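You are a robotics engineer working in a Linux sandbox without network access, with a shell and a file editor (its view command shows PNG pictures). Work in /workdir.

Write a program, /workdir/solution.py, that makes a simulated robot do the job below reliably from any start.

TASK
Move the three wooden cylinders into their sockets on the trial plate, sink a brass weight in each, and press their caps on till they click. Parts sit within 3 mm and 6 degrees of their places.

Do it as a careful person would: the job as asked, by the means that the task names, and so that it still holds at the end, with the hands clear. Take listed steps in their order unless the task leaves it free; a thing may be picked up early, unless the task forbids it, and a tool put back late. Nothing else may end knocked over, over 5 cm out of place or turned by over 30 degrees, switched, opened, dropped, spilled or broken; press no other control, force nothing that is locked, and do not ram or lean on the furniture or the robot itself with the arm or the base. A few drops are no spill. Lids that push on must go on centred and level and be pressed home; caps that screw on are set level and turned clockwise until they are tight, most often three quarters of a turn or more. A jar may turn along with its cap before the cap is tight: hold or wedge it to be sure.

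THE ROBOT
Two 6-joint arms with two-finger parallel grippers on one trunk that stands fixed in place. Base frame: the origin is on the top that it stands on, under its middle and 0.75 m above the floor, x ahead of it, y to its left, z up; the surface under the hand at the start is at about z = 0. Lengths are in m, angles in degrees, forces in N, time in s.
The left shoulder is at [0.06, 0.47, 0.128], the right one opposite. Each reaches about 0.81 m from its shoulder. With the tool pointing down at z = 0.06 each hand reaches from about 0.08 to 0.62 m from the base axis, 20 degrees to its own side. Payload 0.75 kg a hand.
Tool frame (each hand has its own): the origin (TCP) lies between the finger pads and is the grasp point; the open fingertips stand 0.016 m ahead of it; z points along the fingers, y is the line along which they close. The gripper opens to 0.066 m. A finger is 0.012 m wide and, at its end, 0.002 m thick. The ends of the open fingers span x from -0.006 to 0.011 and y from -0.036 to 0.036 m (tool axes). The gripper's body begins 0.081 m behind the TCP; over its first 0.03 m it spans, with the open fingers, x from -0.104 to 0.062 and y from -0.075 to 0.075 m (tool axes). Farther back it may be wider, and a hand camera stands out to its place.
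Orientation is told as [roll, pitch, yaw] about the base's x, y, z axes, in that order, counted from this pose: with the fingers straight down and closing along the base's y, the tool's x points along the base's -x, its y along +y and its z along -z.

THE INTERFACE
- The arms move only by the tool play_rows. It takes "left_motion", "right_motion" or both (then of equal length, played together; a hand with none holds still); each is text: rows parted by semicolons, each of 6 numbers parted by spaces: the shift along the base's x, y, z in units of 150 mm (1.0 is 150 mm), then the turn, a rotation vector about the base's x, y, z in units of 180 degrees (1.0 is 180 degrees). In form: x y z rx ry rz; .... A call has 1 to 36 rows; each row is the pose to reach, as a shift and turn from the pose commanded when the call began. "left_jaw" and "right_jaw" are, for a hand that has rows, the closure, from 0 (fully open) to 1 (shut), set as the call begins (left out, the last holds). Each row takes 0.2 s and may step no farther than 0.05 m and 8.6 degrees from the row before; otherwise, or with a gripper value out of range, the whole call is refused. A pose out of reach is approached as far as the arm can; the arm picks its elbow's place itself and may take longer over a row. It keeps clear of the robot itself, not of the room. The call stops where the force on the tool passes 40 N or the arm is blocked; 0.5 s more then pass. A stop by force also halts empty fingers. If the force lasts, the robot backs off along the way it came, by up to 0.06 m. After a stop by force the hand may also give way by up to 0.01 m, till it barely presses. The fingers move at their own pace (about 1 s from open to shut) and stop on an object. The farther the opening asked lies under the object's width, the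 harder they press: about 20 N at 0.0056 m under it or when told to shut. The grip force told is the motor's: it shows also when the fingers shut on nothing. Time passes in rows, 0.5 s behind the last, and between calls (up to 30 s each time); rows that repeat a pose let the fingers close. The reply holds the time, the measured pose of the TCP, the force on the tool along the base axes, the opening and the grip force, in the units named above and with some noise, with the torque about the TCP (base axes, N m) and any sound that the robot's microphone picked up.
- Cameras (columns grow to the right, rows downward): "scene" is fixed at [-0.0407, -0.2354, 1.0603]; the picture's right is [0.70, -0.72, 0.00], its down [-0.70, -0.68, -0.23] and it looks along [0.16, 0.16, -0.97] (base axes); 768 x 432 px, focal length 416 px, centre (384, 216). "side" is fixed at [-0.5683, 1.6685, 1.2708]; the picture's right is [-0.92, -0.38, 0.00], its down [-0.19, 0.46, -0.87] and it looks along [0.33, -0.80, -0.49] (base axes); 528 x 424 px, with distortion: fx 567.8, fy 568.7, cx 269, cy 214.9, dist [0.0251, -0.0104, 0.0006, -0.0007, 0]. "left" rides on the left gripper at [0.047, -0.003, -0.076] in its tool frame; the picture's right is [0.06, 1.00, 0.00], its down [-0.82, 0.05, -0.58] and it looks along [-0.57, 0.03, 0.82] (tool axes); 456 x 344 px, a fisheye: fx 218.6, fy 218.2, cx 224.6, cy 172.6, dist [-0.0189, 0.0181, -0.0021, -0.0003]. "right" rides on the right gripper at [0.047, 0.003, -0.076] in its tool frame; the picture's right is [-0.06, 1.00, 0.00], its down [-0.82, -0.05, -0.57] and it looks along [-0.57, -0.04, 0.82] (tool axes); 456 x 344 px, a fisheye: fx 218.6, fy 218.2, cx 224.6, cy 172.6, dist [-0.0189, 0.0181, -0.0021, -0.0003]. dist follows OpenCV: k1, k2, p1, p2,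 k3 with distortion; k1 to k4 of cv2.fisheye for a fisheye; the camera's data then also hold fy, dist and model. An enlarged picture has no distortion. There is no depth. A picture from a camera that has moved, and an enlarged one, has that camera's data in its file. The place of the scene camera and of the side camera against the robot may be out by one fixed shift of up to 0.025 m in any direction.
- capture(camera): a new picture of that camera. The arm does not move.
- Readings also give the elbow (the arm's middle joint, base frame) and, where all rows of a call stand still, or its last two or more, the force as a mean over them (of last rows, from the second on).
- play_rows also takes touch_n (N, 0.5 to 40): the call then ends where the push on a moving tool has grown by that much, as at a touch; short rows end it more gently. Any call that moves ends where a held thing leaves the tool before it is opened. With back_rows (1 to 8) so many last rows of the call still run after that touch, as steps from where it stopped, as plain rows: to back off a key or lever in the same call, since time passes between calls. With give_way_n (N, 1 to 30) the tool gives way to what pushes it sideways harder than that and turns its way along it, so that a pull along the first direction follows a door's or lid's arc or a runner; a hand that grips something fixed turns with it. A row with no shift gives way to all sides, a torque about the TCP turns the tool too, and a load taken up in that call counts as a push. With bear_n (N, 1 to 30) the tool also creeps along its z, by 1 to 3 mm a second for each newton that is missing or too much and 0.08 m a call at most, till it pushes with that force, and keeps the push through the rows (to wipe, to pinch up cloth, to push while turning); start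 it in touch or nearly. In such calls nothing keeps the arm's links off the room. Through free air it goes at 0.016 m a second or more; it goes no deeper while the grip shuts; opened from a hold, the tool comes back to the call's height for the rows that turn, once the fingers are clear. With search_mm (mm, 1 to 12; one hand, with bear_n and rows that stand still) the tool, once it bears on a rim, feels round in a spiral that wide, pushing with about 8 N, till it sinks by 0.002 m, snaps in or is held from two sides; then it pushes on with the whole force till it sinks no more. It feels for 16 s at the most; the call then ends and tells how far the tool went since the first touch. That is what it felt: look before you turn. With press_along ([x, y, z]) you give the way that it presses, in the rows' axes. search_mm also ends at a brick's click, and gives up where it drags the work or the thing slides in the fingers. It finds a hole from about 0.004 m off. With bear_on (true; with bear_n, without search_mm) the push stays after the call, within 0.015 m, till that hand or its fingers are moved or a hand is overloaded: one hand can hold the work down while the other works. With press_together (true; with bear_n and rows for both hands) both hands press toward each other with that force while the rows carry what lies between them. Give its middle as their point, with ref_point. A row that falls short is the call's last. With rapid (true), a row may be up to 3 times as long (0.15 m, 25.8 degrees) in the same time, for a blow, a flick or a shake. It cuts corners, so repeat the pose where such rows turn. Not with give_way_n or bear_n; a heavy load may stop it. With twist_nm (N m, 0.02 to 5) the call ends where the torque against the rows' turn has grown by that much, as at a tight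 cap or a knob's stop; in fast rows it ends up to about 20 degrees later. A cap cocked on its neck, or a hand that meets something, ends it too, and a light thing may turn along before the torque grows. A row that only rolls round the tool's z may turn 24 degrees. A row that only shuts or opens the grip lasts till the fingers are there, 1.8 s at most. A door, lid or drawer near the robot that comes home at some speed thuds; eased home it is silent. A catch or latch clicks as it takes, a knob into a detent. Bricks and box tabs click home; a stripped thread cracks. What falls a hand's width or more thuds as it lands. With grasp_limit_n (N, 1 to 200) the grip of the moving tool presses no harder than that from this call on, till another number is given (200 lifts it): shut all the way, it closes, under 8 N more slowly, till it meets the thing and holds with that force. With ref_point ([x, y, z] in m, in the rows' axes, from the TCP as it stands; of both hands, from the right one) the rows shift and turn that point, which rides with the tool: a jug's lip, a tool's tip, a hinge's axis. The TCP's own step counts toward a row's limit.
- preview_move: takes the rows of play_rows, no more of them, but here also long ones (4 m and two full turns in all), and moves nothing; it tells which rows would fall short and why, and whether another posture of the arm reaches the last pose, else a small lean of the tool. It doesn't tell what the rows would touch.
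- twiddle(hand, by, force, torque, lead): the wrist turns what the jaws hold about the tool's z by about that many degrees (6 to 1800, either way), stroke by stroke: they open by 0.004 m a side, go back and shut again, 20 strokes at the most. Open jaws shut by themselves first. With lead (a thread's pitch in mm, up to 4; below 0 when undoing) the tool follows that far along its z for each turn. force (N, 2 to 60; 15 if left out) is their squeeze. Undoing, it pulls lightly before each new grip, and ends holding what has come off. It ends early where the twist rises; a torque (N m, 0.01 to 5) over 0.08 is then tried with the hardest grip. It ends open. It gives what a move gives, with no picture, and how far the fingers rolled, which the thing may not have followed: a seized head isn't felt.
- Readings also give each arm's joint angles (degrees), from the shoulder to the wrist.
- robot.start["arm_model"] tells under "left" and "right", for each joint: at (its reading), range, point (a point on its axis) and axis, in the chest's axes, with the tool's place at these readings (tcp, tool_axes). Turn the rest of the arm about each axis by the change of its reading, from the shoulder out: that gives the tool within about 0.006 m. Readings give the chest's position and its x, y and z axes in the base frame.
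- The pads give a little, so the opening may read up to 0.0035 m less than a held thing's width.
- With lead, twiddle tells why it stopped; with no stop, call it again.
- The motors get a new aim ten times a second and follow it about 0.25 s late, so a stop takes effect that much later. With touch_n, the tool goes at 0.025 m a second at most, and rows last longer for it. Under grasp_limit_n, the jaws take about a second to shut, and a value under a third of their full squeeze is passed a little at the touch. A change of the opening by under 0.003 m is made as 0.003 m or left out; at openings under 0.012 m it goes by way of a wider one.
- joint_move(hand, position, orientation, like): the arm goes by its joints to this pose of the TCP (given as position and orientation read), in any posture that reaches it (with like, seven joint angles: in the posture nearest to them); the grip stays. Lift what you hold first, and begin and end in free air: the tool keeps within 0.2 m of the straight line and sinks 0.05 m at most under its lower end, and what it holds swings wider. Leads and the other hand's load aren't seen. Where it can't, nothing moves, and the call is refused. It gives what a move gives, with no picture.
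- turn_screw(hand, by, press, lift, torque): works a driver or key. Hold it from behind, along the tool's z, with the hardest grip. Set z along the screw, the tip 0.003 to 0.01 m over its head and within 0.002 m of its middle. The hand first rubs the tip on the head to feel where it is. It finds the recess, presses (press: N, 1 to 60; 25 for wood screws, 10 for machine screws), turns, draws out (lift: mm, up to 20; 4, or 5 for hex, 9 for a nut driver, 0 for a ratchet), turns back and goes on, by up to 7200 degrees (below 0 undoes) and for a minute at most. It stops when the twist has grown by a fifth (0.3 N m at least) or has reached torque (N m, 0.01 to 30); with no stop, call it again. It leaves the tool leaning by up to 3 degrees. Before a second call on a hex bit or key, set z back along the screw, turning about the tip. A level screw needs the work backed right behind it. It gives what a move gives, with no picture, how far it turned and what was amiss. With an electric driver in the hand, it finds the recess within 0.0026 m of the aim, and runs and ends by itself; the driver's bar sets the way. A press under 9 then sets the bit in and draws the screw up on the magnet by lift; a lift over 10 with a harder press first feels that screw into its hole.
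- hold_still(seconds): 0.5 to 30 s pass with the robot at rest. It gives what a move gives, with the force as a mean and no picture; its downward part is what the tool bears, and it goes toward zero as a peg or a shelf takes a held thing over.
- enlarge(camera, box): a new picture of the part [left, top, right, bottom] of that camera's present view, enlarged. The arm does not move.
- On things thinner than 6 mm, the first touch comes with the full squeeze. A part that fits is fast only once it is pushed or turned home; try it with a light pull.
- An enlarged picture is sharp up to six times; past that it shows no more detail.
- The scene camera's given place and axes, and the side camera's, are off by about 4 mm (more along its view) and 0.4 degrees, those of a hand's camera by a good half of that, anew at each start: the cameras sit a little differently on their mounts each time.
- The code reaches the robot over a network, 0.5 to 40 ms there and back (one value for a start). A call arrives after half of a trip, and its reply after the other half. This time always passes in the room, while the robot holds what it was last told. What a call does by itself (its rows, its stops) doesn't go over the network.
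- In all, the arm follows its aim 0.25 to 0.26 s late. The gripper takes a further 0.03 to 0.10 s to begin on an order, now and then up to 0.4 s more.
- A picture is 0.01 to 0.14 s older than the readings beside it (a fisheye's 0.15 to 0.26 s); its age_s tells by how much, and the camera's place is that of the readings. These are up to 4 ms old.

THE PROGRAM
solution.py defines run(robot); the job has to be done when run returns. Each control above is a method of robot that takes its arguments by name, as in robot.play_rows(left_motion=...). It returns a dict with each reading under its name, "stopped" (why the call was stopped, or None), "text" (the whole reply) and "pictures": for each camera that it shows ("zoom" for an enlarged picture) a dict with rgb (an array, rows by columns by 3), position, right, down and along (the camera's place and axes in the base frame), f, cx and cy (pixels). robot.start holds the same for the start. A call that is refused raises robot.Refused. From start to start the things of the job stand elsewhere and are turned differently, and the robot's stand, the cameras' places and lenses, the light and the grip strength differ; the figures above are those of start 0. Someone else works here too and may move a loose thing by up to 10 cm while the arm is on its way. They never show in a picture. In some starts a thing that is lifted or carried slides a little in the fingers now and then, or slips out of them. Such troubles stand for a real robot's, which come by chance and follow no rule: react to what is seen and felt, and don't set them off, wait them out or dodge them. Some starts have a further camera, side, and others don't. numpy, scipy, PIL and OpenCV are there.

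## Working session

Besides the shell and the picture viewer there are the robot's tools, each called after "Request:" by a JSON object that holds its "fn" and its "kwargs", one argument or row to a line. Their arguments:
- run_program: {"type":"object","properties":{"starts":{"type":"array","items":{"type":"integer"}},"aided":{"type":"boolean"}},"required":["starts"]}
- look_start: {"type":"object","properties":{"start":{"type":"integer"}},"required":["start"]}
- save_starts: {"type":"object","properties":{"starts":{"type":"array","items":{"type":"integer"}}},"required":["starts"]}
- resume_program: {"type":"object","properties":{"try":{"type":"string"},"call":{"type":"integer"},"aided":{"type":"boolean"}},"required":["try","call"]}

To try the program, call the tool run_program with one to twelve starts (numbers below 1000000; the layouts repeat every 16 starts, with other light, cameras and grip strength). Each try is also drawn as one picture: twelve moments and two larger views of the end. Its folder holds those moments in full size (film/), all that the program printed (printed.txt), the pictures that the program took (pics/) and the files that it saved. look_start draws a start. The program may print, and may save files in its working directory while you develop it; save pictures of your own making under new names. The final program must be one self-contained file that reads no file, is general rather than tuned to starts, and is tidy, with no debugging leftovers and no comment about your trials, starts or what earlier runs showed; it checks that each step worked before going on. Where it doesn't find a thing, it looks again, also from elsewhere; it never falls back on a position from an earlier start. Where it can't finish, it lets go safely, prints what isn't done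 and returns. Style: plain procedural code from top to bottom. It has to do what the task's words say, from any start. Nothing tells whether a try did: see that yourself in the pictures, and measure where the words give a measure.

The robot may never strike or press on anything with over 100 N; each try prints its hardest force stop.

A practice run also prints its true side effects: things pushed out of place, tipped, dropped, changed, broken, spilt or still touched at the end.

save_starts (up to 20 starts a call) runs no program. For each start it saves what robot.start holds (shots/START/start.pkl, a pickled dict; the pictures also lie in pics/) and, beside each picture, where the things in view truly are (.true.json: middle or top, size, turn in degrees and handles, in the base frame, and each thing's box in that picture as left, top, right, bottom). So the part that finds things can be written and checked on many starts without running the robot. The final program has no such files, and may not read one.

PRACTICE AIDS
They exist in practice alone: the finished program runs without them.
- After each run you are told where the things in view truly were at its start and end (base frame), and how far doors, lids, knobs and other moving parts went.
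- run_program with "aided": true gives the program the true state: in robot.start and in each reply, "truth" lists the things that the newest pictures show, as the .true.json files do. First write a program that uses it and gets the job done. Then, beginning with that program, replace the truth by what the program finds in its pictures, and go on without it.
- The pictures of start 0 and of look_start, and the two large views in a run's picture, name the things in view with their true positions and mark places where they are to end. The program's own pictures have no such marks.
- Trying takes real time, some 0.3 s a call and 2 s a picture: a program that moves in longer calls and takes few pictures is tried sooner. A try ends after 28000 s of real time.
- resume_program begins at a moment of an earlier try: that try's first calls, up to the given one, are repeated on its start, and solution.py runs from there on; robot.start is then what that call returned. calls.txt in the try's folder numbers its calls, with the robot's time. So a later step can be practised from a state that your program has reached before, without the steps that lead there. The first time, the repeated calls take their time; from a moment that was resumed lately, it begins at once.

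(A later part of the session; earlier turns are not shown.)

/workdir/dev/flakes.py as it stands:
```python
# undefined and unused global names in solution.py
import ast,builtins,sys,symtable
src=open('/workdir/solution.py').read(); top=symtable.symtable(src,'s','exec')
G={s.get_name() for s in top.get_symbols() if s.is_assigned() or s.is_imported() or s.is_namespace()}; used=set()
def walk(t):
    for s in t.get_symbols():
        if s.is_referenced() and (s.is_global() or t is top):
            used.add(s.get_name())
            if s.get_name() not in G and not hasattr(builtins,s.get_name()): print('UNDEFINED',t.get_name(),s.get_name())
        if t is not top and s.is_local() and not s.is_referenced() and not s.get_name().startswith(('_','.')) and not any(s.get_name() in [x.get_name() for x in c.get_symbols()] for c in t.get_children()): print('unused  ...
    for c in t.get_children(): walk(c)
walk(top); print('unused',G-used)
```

Request:
{"fn": "run_program", "kwargs": {
  "starts": [100,101,102,103,104,105,106,107,108,109,110,111],
  "aided": true
}}

```text
start 100: the program did not end by itself; ended at 1094 s after 855 calls; force stops 0; side effects: none; picture: runs/017_start100/film.png
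truly, at the start (base frame, m): tall wooden cylinder middle [0.219, -0.16, 0.09], turned -123.0 degrees; large brass weight middle [0.336, 0.271, 0.026], turned -46.0 degrees; medium wooden cylinder middle [0.379, 0.191, 0.075], turned 84.0 degrees; medium brass weight middle [0.476, -0.363, 0.026], turned 104.0 degrees; short wooden cylinder middle [0.482, 0.194, 0.06], turned 178.0 degrees; small brass weight middle [0.37, -0.244, 0.026], turned -167.0 degrees; large cylinder cap middle [0.196, 0.056, 0.016], turned 69.0 degrees; medium cylinder cap middle [0.108, 0.074, 0.016], turned -43.0 degrees; small cylinder cap middle [0.385, -0.486, 0.016], turned 75.0 degrees; leaflet middle [0.584, -0.096, 0.133], turned -87.0 degrees
truly, at the end (base frame, m): tall wooden cylinder middle [0.316, 0.074, 0.098], turned -82.0 degrees; medium wooden cylinder middle [0.315, -0.02, 0.083], turned 64.0 degrees; medium brass weight middle [0.316, -0.02, 0.146], turned 168.0 degrees; short wooden cylinder middle [0.315, -0.114, 0.068], turned 131.0 degrees; small brass weight middle [0.316, -0.114, 0.116], turned -148.0 degrees; large cylinder cap middle [0.316, 0.074, 0.19], turned 154.0 degrees; medium cylinder cap middle [0.004, 0.115, 0.016], turned 165.0 degrees; small cylinder cap middle [0.315, -0.114, 0.13], turned 131.0 degrees; notebook middle [0.605, 0.48, 0.007], turned -84.0 degrees
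Trouble: test drop
Trouble: test drop
Trouble: test drop

start 101: the program did not end by itself; ended at 624 s after 489 calls; force stops 0; side effects: trial weight medium on the floor; picture: runs/017_start101/film.png
truly, at the start (base frame, m): tall wooden cylinder middle [0.242, -0.398, 0.09], turned 0.0 degrees; large brass weight middle [0.265, 0.219, 0.026], turned 24.0 degrees; medium wooden cylinder middle [0.173, -0.024, 0.075], turned 127.0 degrees; medium brass weight middle [0.281, -0.266, 0.026], turned 167.0 degrees; short wooden cylinder middle [0.392, 0.113, 0.06], turned -100.0 degrees; small brass weight middle [0.31, -0.307, 0.026], turned 109.0 degrees; large cylinder cap middle [0.412, -0.35, 0.016], turned 165.0 degrees; medium cylinder cap middle [0.422, 0.024, 0.016], turned 109.0 degrees; small cylinder cap middle [0.451, -0.174, 0.016], turned 4.0 degrees; leaflet middle [0.611, -0.053, 0.133], turned -89.0 degrees
truly, at the end (base frame, m): tall wooden cylinder middle [0.316, 0.024, 0.098], turned 65.0 degrees; large brass weight middle [0.316, 0.024, 0.176], turned 17.0 degrees; medium wooden cylinder middle [0.315, -0.07, 0.083], turned 108.0 degrees; medium brass weight middle [-0.182, -0.647, -0.738], turned -5.0 degrees; short wooden cylinder middle [0.316, -0.165, 0.068], turned -166.0 degrees; small brass weight middle [0.31, -0.307, 0.026], turned 109.0 degrees; large cylinder cap middle [0.412, -0.35, 0.016], turned 165.0 degrees; medium cylinder cap middle [0.422, 0.024, 0.016], turned 109.0 degrees; small cylinder cap middle [0.451, -0.174, 0.016], turned 4.0 degrees
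Trouble: test drop
Trouble: test drop

start 102: the program did not end by itself; ended at 411 s after 341 calls; force stops 0; side effects: trial cylinder short on the floor; picture: runs/017_start102/film.png
truly, at the start (base frame, m): tall wooden cylinder middle [0.132, -0.021, 0.09], turned -130.0 degrees; large brass weight middle [0.418, 0.042, 0.026], turned 149.0 degrees; medium wooden cylinder middle [0.405, 0.167, 0.075], turned 179.0 degrees; medium brass weight middle [0.158, -0.306, 0.026], turned -130.0 degrees; short wooden cylinder middle [0.068, 0.121, 0.06], turned 158.0 degrees; small brass weight middle [0.337, -0.218, 0.026], turned -109.0 degrees; large cylinder cap middle [0.438, -0.171, 0.016], turned -25.0 degrees; medium cylinder cap middle [0.287, 0.341, 0.016], turned -135.0 degrees; small cylinder cap middle [0.342, -0.482, 0.016], turned -36.0 degrees; leaflet middle [0.6, -0.005, 0.133], turned -91.0 degrees
truly, at the end (base frame, m): tall wooden cylinder middle [0.315, 0.074, 0.098], turned -103.0 degrees; large brass weight middle [0.418, 0.042, 0.026], turned 149.0 degrees; medium wooden cylinder middle [0.315, -0.019, 0.083], turned 132.0 degrees; medium brass weight middle [0.158, -0.306, 0.026], turned -130.0 degrees; short wooden cylinder middle [-0.137, 0.151, -0.732], turned -44.0 degrees; small brass weight middle [0.337, -0.218, 0.026], turned -109.0 degrees; large cylinder cap middle [0.438, -0.171, 0.016], turned -25.0 degrees; medium cylinder cap middle [0.287, 0.341, 0.016], turned -135.0 degrees; small cylinder cap middle [0.342, -0.482, 0.016], turned -36.0 degrees; leaflet middle [0.6, -0.005, 0.133], turned -91.0 degrees
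Trouble: test drop
Trouble: the small cylinder is out of reach
Trouble: the small cylinder is not where it was
Trouble: the small cylinder is not where it was
Trouble: the small cylinder is not where it was
Trouble: the small cylinder is not where it was
Trouble: the small cylinder is not where it was

start 103: the simulator could not run this start; take another

start 104: the program did not end by itself; ended at 636 s after 544 calls; force stops 0; side effects: trial cap short on the floor; picture: runs/017_start104/film.png
truly, at the start (base frame, m): tall wooden cylinder middle [0.378, -0.023, 0.09], turned -143.0 degrees; large brass weight middle [0.457, 0.315, 0.026], turned -101.0 degrees; medium wooden cylinder middle [0.302, 0.305, 0.075], turned 93.0 degrees; medium brass weight middle [0.389, -0.198, 0.026], turned -79.0 degrees; short wooden cylinder middle [0.166, 0.315, 0.06], turned 20.0 degrees; small brass weight middle [0.332, -0.199, 0.026], turned -155.0 degrees; large cylinder cap middle [0.285, -0.373, 0.016], turned -150.0 degrees; medium cylinder cap middle [0.174, 0.14, 0.016], turned -82.0 degrees; small cylinder cap middle [0.092, -0.296, 0.016], turned -173.0 degrees; leaflet middle [0.556, 0.011, 0.133], turned -90.0 degrees
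truly, at the end (base frame, m): tall wooden cylinder middle [0.265, 0.124, 0.098], turned -13.0 degrees; large brass weight middle [0.265, 0.124, 0.176], turned -139.0 degrees; medium wooden cylinder middle [0.264, 0.03, 0.083], turned 64.0 degrees; medium brass weight middle [0.264, 0.03, 0.146], turned 36.0 degrees; short wooden cylinder middle [0.265, -0.064, 0.068], turned -22.0 degrees; small brass weight middle [0.265, -0.065, 0.116], turned -118.0 degrees; large cylinder cap middle [0.285, -0.373, 0.016], turned -150.0 degrees; medium cylinder cap middle [0.174, 0.14, 0.016], turned -82.0 degrees; small cylinder cap middle [-0.496, -0.445, -0.731], turned 113.0 degrees; leaflet middle [0.556, 0.011, 0.133], turned -90.0 degrees; notebook middle [0.555, 0.53, 0.007], turned -84.0 degrees
Trouble: test drop
Trouble: stopped in row 6 (right hand): the held thing left the tool; the commanded pose is now the measured one
Trouble: test drop

start 105: the program ran to its end; ended at 1001 s after 714 calls; force stops 0; side effects: none; picture: runs/017_start105/film.png
truly, at the start (base frame, m): tall wooden cylinder middle [0.272, -0.377, 0.09], turned -37.0 degrees; large brass weight middle [0.212, 0.158, 0.026], turned 54.0 degrees; medium wooden cylinder middle [0.288, 0.228, 0.075], turned 63.0 degrees; medium brass weight middle [0.293, -0.489, 0.026], turned 29.0 degrees; short wooden cylinder middle [0.342, 0.354, 0.06], turned 67.0 degrees; small brass weight middle [0.31, -0.217, 0.026], turned -40.0 degrees; large cylinder cap middle [0.407, -0.149, 0.016], turned 158.0 degrees; medium cylinder cap middle [0.205, 0.356, 0.016], turned -19.0 degrees; small cylinder cap middle [0.279, -0.276, 0.016], turned -49.0 degrees; leaflet middle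 [0.566, -0.116, 0.133], turned -86.0 degrees
truly, at the end (base frame, m): tall wooden cylinder middle [0.315, 0.074, 0.098], turned 42.0 degrees; large brass weight middle [0.316, 0.074, 0.176], turned 82.0 degrees; medium wooden cylinder middle [0.315, -0.021, 0.083], turned 48.0 degrees; medium brass weight middle [0.315, -0.02, 0.146], turned 95.0 degrees; short wooden cylinder middle [0.316, -0.114, 0.068], turned -80.0 degrees; small brass weight middle [0.316, -0.114, 0.116], turned -63.0 degrees; large cylinder cap middle [0.315, 0.074, 0.19], turned -22.0 degrees; medium cylinder cap middle [0.315, -0.021, 0.16], turned 6.0 degrees; small cylinder cap middle [0.316, -0.114, 0.13], turned -36.0 degrees
Trouble: test drop
Trouble: test drop
Trouble: test drop
All three cylinders are in their sockets, weighted and capped.
[714 1000s] END real 3355 cpu 230

start 106: the program ran to its end; ended at 939 s after 713 calls; force stops 0; side effects: none; picture: runs/017_start106/film.png
truly, at the start (base frame, m): tall wooden cylinder middle [0.397, -0.129, 0.09], turned 130.0 degrees; large brass weight middle [0.302, 0.407, 0.026], turned -125.0 degrees; medium wooden cylinder middle [0.364, 0.158, 0.075], turned 133.0 degrees; medium brass weight middle [0.122, -0.268, 0.026], turned -111.0 degrees; short wooden cylinder middle [0.206, 0.232, 0.06], turned 132.0 degrees; small brass weight middle [0.309, -0.208, 0.026], turned -17.0 degrees; large cylinder cap middle [0.146, -0.341, 0.016], turned 71.0 degrees; medium cylinder cap middle [0.148, 0.147, 0.016], turned 65.0 degrees; small cylinder cap middle [0.325, -0.294, 0.016], turned -56.0 degrees; leaflet middle [0.554, -0.021, 0.133], turned -88.0 degrees
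truly, at the end (base frame, m): tall wooden cylinder middle [0.264, 0.124, 0.098], turned 50.0 degrees; large brass weight middle [0.265, 0.124, 0.176], turned -169.0 degrees; medium wooden cylinder middle [0.266, 0.03, 0.083], turned 114.0 degrees; medium brass weight middle [0.266, 0.03, 0.146], turned 12.0 degrees; short wooden cylinder middle [0.265, -0.064, 0.068], turned 93.0 degrees; small brass weight middle [0.265, -0.064, 0.116], turned 167.0 degrees; large cylinder cap middle [0.264, 0.124, 0.19], turned 129.0 degrees; medium cylinder cap middle [0.266, 0.03, 0.16], turned 81.0 degrees; small cylinder cap middle [0.265, -0.064, 0.13], turned 118.0 degrees; notebook middle [0.555, 0.53, 0.007], turned -84.0 degrees
Trouble: test drop
Trouble: test drop
Trouble: test drop
All three cylinders are in their sockets, weighted and capped.
[713 939s] END real 3466 cpu 288

start 107: the simulator could not run this start; take another

start 108: the program did not end by itself; ended at 1474 s after 1075 calls; force stops 0; side effects: none; picture: runs/017_start108/film.png
truly, at the start (base frame, m): tall wooden cylinder middle [0.226, -0.105, 0.09], turned 111.0 degrees; large brass weight middle [0.435, 0.08, 0.026], turned 58.0 degrees; medium wooden cylinder middle [0.21, 0.187, 0.075], turned 59.0 degrees; medium brass weight middle [0.418, -0.119, 0.026], turned 65.0 degrees; short wooden cylinder middle [0.196, 0.006, 0.06], turned 68.0 degrees; small brass weight middle [0.405, -0.258, 0.026], turned 144.0 degrees; large cylinder cap middle [0.061, -0.171, 0.016], turned -91.0 degrees; medium cylinder cap middle [0.361, 0.255, 0.016], turned -50.0 degrees; small cylinder cap middle [0.421, -0.046, 0.016], turned 41.0 degrees; leaflet middle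 [0.614, -0.046, 0.133], turned -91.0 degrees
truly, at the end (base frame, m): tall wooden cylinder middle [0.315, 0.076, 0.098], turned 14.0 degrees; large brass weight middle [0.316, 0.076, 0.176], turned 119.0 degrees; medium wooden cylinder middle [0.316, -0.02, 0.083], turned 59.0 degrees; medium brass weight middle [0.315, -0.02, 0.146], turned 11.0 degrees; short wooden cylinder middle [0.315, -0.115, 0.068], turned -142.0 degrees; small brass weight middle [0.314, -0.115, 0.116], turned -39.0 degrees; large cylinder cap middle [0.315, 0.076, 0.19], turned -45.0 degrees; medium cylinder cap middle [0.316, -0.02, 0.16], turned -106.0 degrees; small cylinder cap middle [0.381, 0.02, 0.018], turned -6.0 degrees
Trouble: test drop
Trouble: test drop
Trouble: test drop
Trouble: the small cap is not where it was
Trouble: the small cap is out of reach
Trouble: the small cap is not where it was
Trouble: the small cap is out of reach
Trouble: the small cap is not where it was
Trouble: the small cap is out of reach
Trouble: the small cap is not where it was
Trouble: the small cap is out of reach
Trouble: the small cap is not where it was
Trouble: the small cap is out of reach

start 109: the program ran to its end; ended at 995 s after 692 calls; force stops 0; side effects: none; picture: runs/017_start109/film.png
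truly, at the start (base frame, m): tall wooden cylinder middle [0.353, -0.322, 0.09], turned 124.0 degrees; large brass weight middle [0.515, 0.272, 0.026], turned -108.0 degrees; medium wooden cylinder middle [0.183, 0.11, 0.075], turned -141.0 degrees; medium brass weight middle [0.201, -0.479, 0.026], turned -122.0 degrees; short wooden cylinder middle [0.312, 0.229, 0.06], turned 87.0 degrees; small brass weight middle [0.347, -0.398, 0.026], turned 70.0 degrees; large cylinder cap middle [0.383, -0.205, 0.016], turned -33.0 degrees; medium cylinder cap middle [0.202, -0.081, 0.016], turned -20.0 degrees; small cylinder cap middle [0.12, -0.136, 0.016], turned -159.0 degrees; leaflet middle [0.606, -0.044, 0.133], turned -91.0 degrees; sticky notes middle [0.645, -0.52, 0.005], turned -102.0 degrees
truly, at the end (base frame, m): tall wooden cylinder middle [0.315, 0.074, 0.098], turned -158.0 degrees; large brass weight middle [0.315, 0.074, 0.176], turned -140.0 degrees; medium wooden cylinder middle [0.315, -0.019, 0.083], turned -133.0 degrees; medium brass weight middle [0.316, -0.018, 0.146], turned 11.0 degrees; short wooden cylinder middle [0.315, -0.114, 0.068], turned 24.0 degrees; small brass weight middle [0.315, -0.114, 0.116], turned -10.0 degrees; large cylinder cap middle [0.315, 0.074, 0.19], turned -30.0 degrees; medium cylinder cap middle [0.315, -0.019, 0.16], turned -151.0 degrees; small cylinder cap middle [0.315, -0.114, 0.13], turned 176.0 degrees
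Trouble: test drop
Trouble: test drop
Trouble: test drop
All three cylinders are in their sockets, weighted and capped.
[692 995s] END real 3384 cpu 231

start 110: the program did not end by itself; ended at 711 s after 602 calls; force stops 0; side effects: none; picture: runs/017_start110/film.png
truly, at the start (base frame, m): tall wooden cylinder middle [0.082, -0.287, 0.09], turned -32.0 degrees; large brass weight middle [0.089, 0.168, 0.026], turned 0.0 degrees; medium wooden cylinder middle [0.241, 0.194, 0.075], turned -80.0 degrees; medium brass weight middle [0.248, -0.221, 0.026], turned -42.0 degrees; short wooden cylinder middle [0.119, 0.227, 0.06], turned -45.0 degrees; small brass weight middle [0.427, -0.322, 0.026], turned -145.0 degrees; large cylinder cap middle [0.194, -0.409, 0.016], turned 133.0 degrees; medium cylinder cap middle [0.328, 0.092, 0.016], turned -58.0 degrees; small cylinder cap middle [0.339, -0.092, 0.016], turned 89.0 degrees; leaflet middle [0.493, 0.052, 0.133], turned -88.0 degrees
truly, at the end (base frame, m): tall wooden cylinder middle [0.215, 0.074, 0.098], turned -16.0 degrees; large brass weight middle [0.215, 0.074, 0.176], turned 16.0 degrees; medium wooden cylinder middle [0.215, -0.021, 0.083], turned -95.0 degrees; medium brass weight middle [0.214, -0.021, 0.146], turned -24.0 degrees; short wooden cylinder middle [0.215, -0.115, 0.068], turned -67.0 degrees; small brass weight middle [0.215, -0.115, 0.116], turned -124.0 degrees; large cylinder cap middle [0.194, -0.409, 0.016], turned 133.0 degrees; medium cylinder cap middle [0.506, -0.14, 0.026], turned 101.0 degrees; small cylinder cap middle [0.215, -0.115, 0.13], turned 102.0 degrees; leaflet middle [0.493, 0.052, 0.133], turned -88.0 degrees; sticky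 notes middle [0.545, -0.52, 0.005], turned -102.0 degrees
Trouble: test drop
Trouble: test drop
Trouble: test drop

start 111: the program did not end by itself; ended at 808 s after 644 calls; force stops 1, the hardest at 42 N; side effects: none; picture: runs/017_start111/film.png
truly, at the start (base frame, m): tall wooden cylinder middle [0.191, -0.326, 0.09], turned -75.0 degrees; large brass weight middle [0.24, 0.026, 0.026], turned 24.0 degrees; medium wooden cylinder middle [0.2, -0.091, 0.075], turned -47.0 degrees; medium brass weight middle [0.227, -0.444, 0.026], turned -161.0 degrees; short wooden cylinder middle [0.169, 0.264, 0.06], turned 102.0 degrees; small brass weight middle [0.28, -0.296, 0.026], turned 148.0 degrees; large cylinder cap middle [0.162, -0.238, 0.016], turned 174.0 degrees; medium cylinder cap middle [0.079, 0.249, 0.016], turned -120.0 degrees; small cylinder cap middle [0.083, -0.259, 0.016], turned -51.0 degrees; notebook middle [0.405, 0.48, 0.007], turned -84.0 degrees; oil can middle [0.445, 0.72, 0.093], turned -75.0 degrees; sticky notes middle [0.445, -0.52, 0.005], turned -102.0 degrees
truly, at the end (base frame, m): tall wooden cylinder middle [0.116, 0.075, 0.098], turned -119.0 degrees; large brass weight middle [0.115, 0.075, 0.176], turned 10.0 degrees; medium wooden cylinder middle [0.115, -0.02, 0.083], turned -20.0 degrees; medium brass weight middle [0.115, -0.019, 0.146], turned -63.0 degrees; short wooden cylinder middle [0.115, -0.114, 0.068], turned 108.0 degrees; small brass weight middle [0.114, -0.114, 0.116], turned -45.0 degrees; large cylinder cap middle [0.263, -0.271, 0.016], turned -48.0 degrees; medium cylinder cap middle [0.115, 0.336, 0.016], turned -122.0 degrees; small cylinder cap middle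 [0.083, -0.259, 0.016], turned -51.0 degrees; notebook middle [0.405, 0.48, 0.007], turned -84.0 degrees; sticky notes middle [0.445, -0.52, 0.005], turned -102.0 degrees; oil can middle [0.445, 0.72, 0.093], turned -75.0 degrees
Trouble: test drop
Trouble: test drop
Trouble: stopped in row 3 (right hand): the force on the tool passed its limit at 42 N (the readings are from after the stop); the commanded pose is now the measured one
Trouble: the medium cap is not where it was
Trouble: test drop
```

```bash
cd /workdir; ls -la --time-style=full-iso runs/017_start102 runs/017_start100 runs/017_start105| cut -c20-120 | head -50; tail -3 runs/017_start102/printed.txt; for r in 100 101 102 104 108 110 111 105; do echo $r $(awk '{print $4}' runs/017_start$r/calls.txt | sort | uniq -c | tr '\n' ' ') $(tail -1 runs/017_start$r/calls.txt); done; df -h /workdir | tail -1; du -sh runs
```

```text
 agent    4096 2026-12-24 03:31:32.388138163 +0000 .
 agent    4096 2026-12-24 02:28:14.471999352 +0000 ..
 agent   17853 1970-01-01 00:00:00.000000000 +0000 calls.txt
 agent    4096 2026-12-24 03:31:32.052138151 +0000 film
 agent 1274752 1970-01-01 00:00:00.000000000 +0000 film.png
 agent   32768 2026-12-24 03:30:41.776136313 +0000 pics
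 agent      57 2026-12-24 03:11:55.792095159 +0000 printed.txt
 agent   93488 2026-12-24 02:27:28.179997660 +0000 solution.py



 agent    4096 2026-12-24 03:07:50.296086187 +0000 .
 agent    4096 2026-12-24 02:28:14.471999352 +0000 ..
 agent    6986 1970-01-01 00:00:00.000000000 +0000 calls.txt
 agent    4096 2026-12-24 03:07:50.156086181 +0000 film
 agent 1312114 1970-01-01 00:00:00.000000000 +0000 film.png
 agent   12288 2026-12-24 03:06:54.692084154 +0000 pics
 agent     303 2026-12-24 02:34:53.040013919 +0000 printed.txt
 agent   93488 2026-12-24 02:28:08.099253834 +0000 solution.py



 agent      4096 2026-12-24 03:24:14.244122149 +0000 .
 agent      4096 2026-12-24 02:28:14.471999352 +0000 ..
 agent     15111 1970-01-01 00:00:00.000000000 +0000 calls.txt
 agent      4096 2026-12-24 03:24:14.176122147 +0000 film
 agent   1263755 1970-01-01 00:00:00.000000000 +0000 film.png
 agent  11285319 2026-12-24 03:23:47.500121172 +0000 log00.pkl
 agent   7723892 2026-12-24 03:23:47.508121172 +0000 log01.pkl
 agent   6777758 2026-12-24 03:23:47.512121172 +0000 log02.pkl
 agent   7563540 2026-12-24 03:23:47.520121172 +0000 log03.pkl
 agent   8553101 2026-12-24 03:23:47.528121173 +0000 log04.pkl
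 agent   6298412 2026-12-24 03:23:47.536121173 +0000 log05.pkl
 agent   6346732 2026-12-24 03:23:47.544121173 +0000 log06.pkl
 agent    577432 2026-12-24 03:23:47.548121173 +0000 log07.pkl
 agent     26874 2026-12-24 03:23:47.021666019 +0000 notes.txt
 agent     20480 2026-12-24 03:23:44.096121047 +0000 pics
 agent       154 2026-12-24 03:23:47.020121154 +0000 printed.txt
 agent 172585659 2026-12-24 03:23:47.456121170 +0000 snaps.pkl
 agent     93488 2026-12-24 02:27:50.951492036 +0000 solution.py
Trouble: the small cylinder is not where it was
Trouble: the small cylinder is not where it was
Trouble: the small cylinder is not where it was
100 141 capture 266 enlarge 448 play_rows 855 1094.0 s enlarge
101 114 capture 75 enlarge 300 play_rows 489 623.9 s play_rows
102 74 capture 79 enlarge 188 play_rows 341 411.2 s capture
104 122 capture 79 enlarge 343 play_rows 544 635.7 s enlarge
108 188 capture 354 enlarge 533 play_rows 1075 1473.6 s enlarge
110 130 capture 81 enlarge 391 play_rows 602 710.7 s enlarge
111 127 capture 135 enlarge 382 play_rows 644 807.8 s enlarge
105 151 capture 42 enlarge 521 play_rows 714 1000.5 s play_rows
/dev/vda        252G   11G   71G  14% /
9.4G	runs
```

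```bash
cd /workdir && ls && ls src dev && cat build.sh && wc -l src/*.py && diff -r src /tmp/src_016 && echo same; ./build.sh final; wc solution.py; python dev/flakes.py | grep -v "unused local"; df -h /workdir | tail -1; free -m
```

```text
build.sh
dev
n.sh
pics
runs
shots
solution.py
src
start0
tmp
dev:
base0.py
calls.py
col.py
common.py
dimfit.py
dims.py
ed.py
exp1.py
exp2.py
exp3.py
fing.py
flakes.py
layouts.py
leads.py
lib.py
moved.py
raw.py
relook.py
replay.py
replay2.py
replay3.py
show.py
slides.py
t1.py
t10.py
t11.py
t12.py
t13.py
t14.py
t15.py
t2.py
t20.py
t21.py
t22.py
t23.py
t24.py
t25.py
t26.py
t27.py
t28.py
t3.py
t30.py
t31.py
t32.py
t33.py
t34.py
t4.py
t5.py
t6.py
t7.py
t8.py
t9.py
tile.py
tr.py
wrap.py
x_drop.py
x_topple.py

src:
10_head.py
20_models.py
30_pictures.py
40_finding.py
50_arms.py
60_planning.py
65_choosing.py
70_looking.py
80_job.py
#!/bin/bash
# ./build.sh dev|final
cd /workdir
if [ "$1" = final ]; then cat src/*.py | grep -v '#DEV$' > solution.py; else cat src/*.py dev/wrap.py $2 > solution.py; fi
python -c "import ast;ast.parse(open('solution.py').read())" && wc -l solution.py
   98 src/10_head.py
  165 src/20_models.py
  232 src/30_pictures.py
  167 src/40_finding.py
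  195 src/50_arms.py
  145 src/60_planning.py
  143 src/65_choosing.py
  293 src/70_looking.py
  310 src/80_job.py
 1748 total
same
1729 solution.py
 1729 11031 86436 solution.py
unused {'run'}
/dev/vda        252G   11G   71G  14% /
               total        used        free      shared  buff/cache   available
Mem:            3984         389        3018          13         811        3595
Swap:              0           0           0
```

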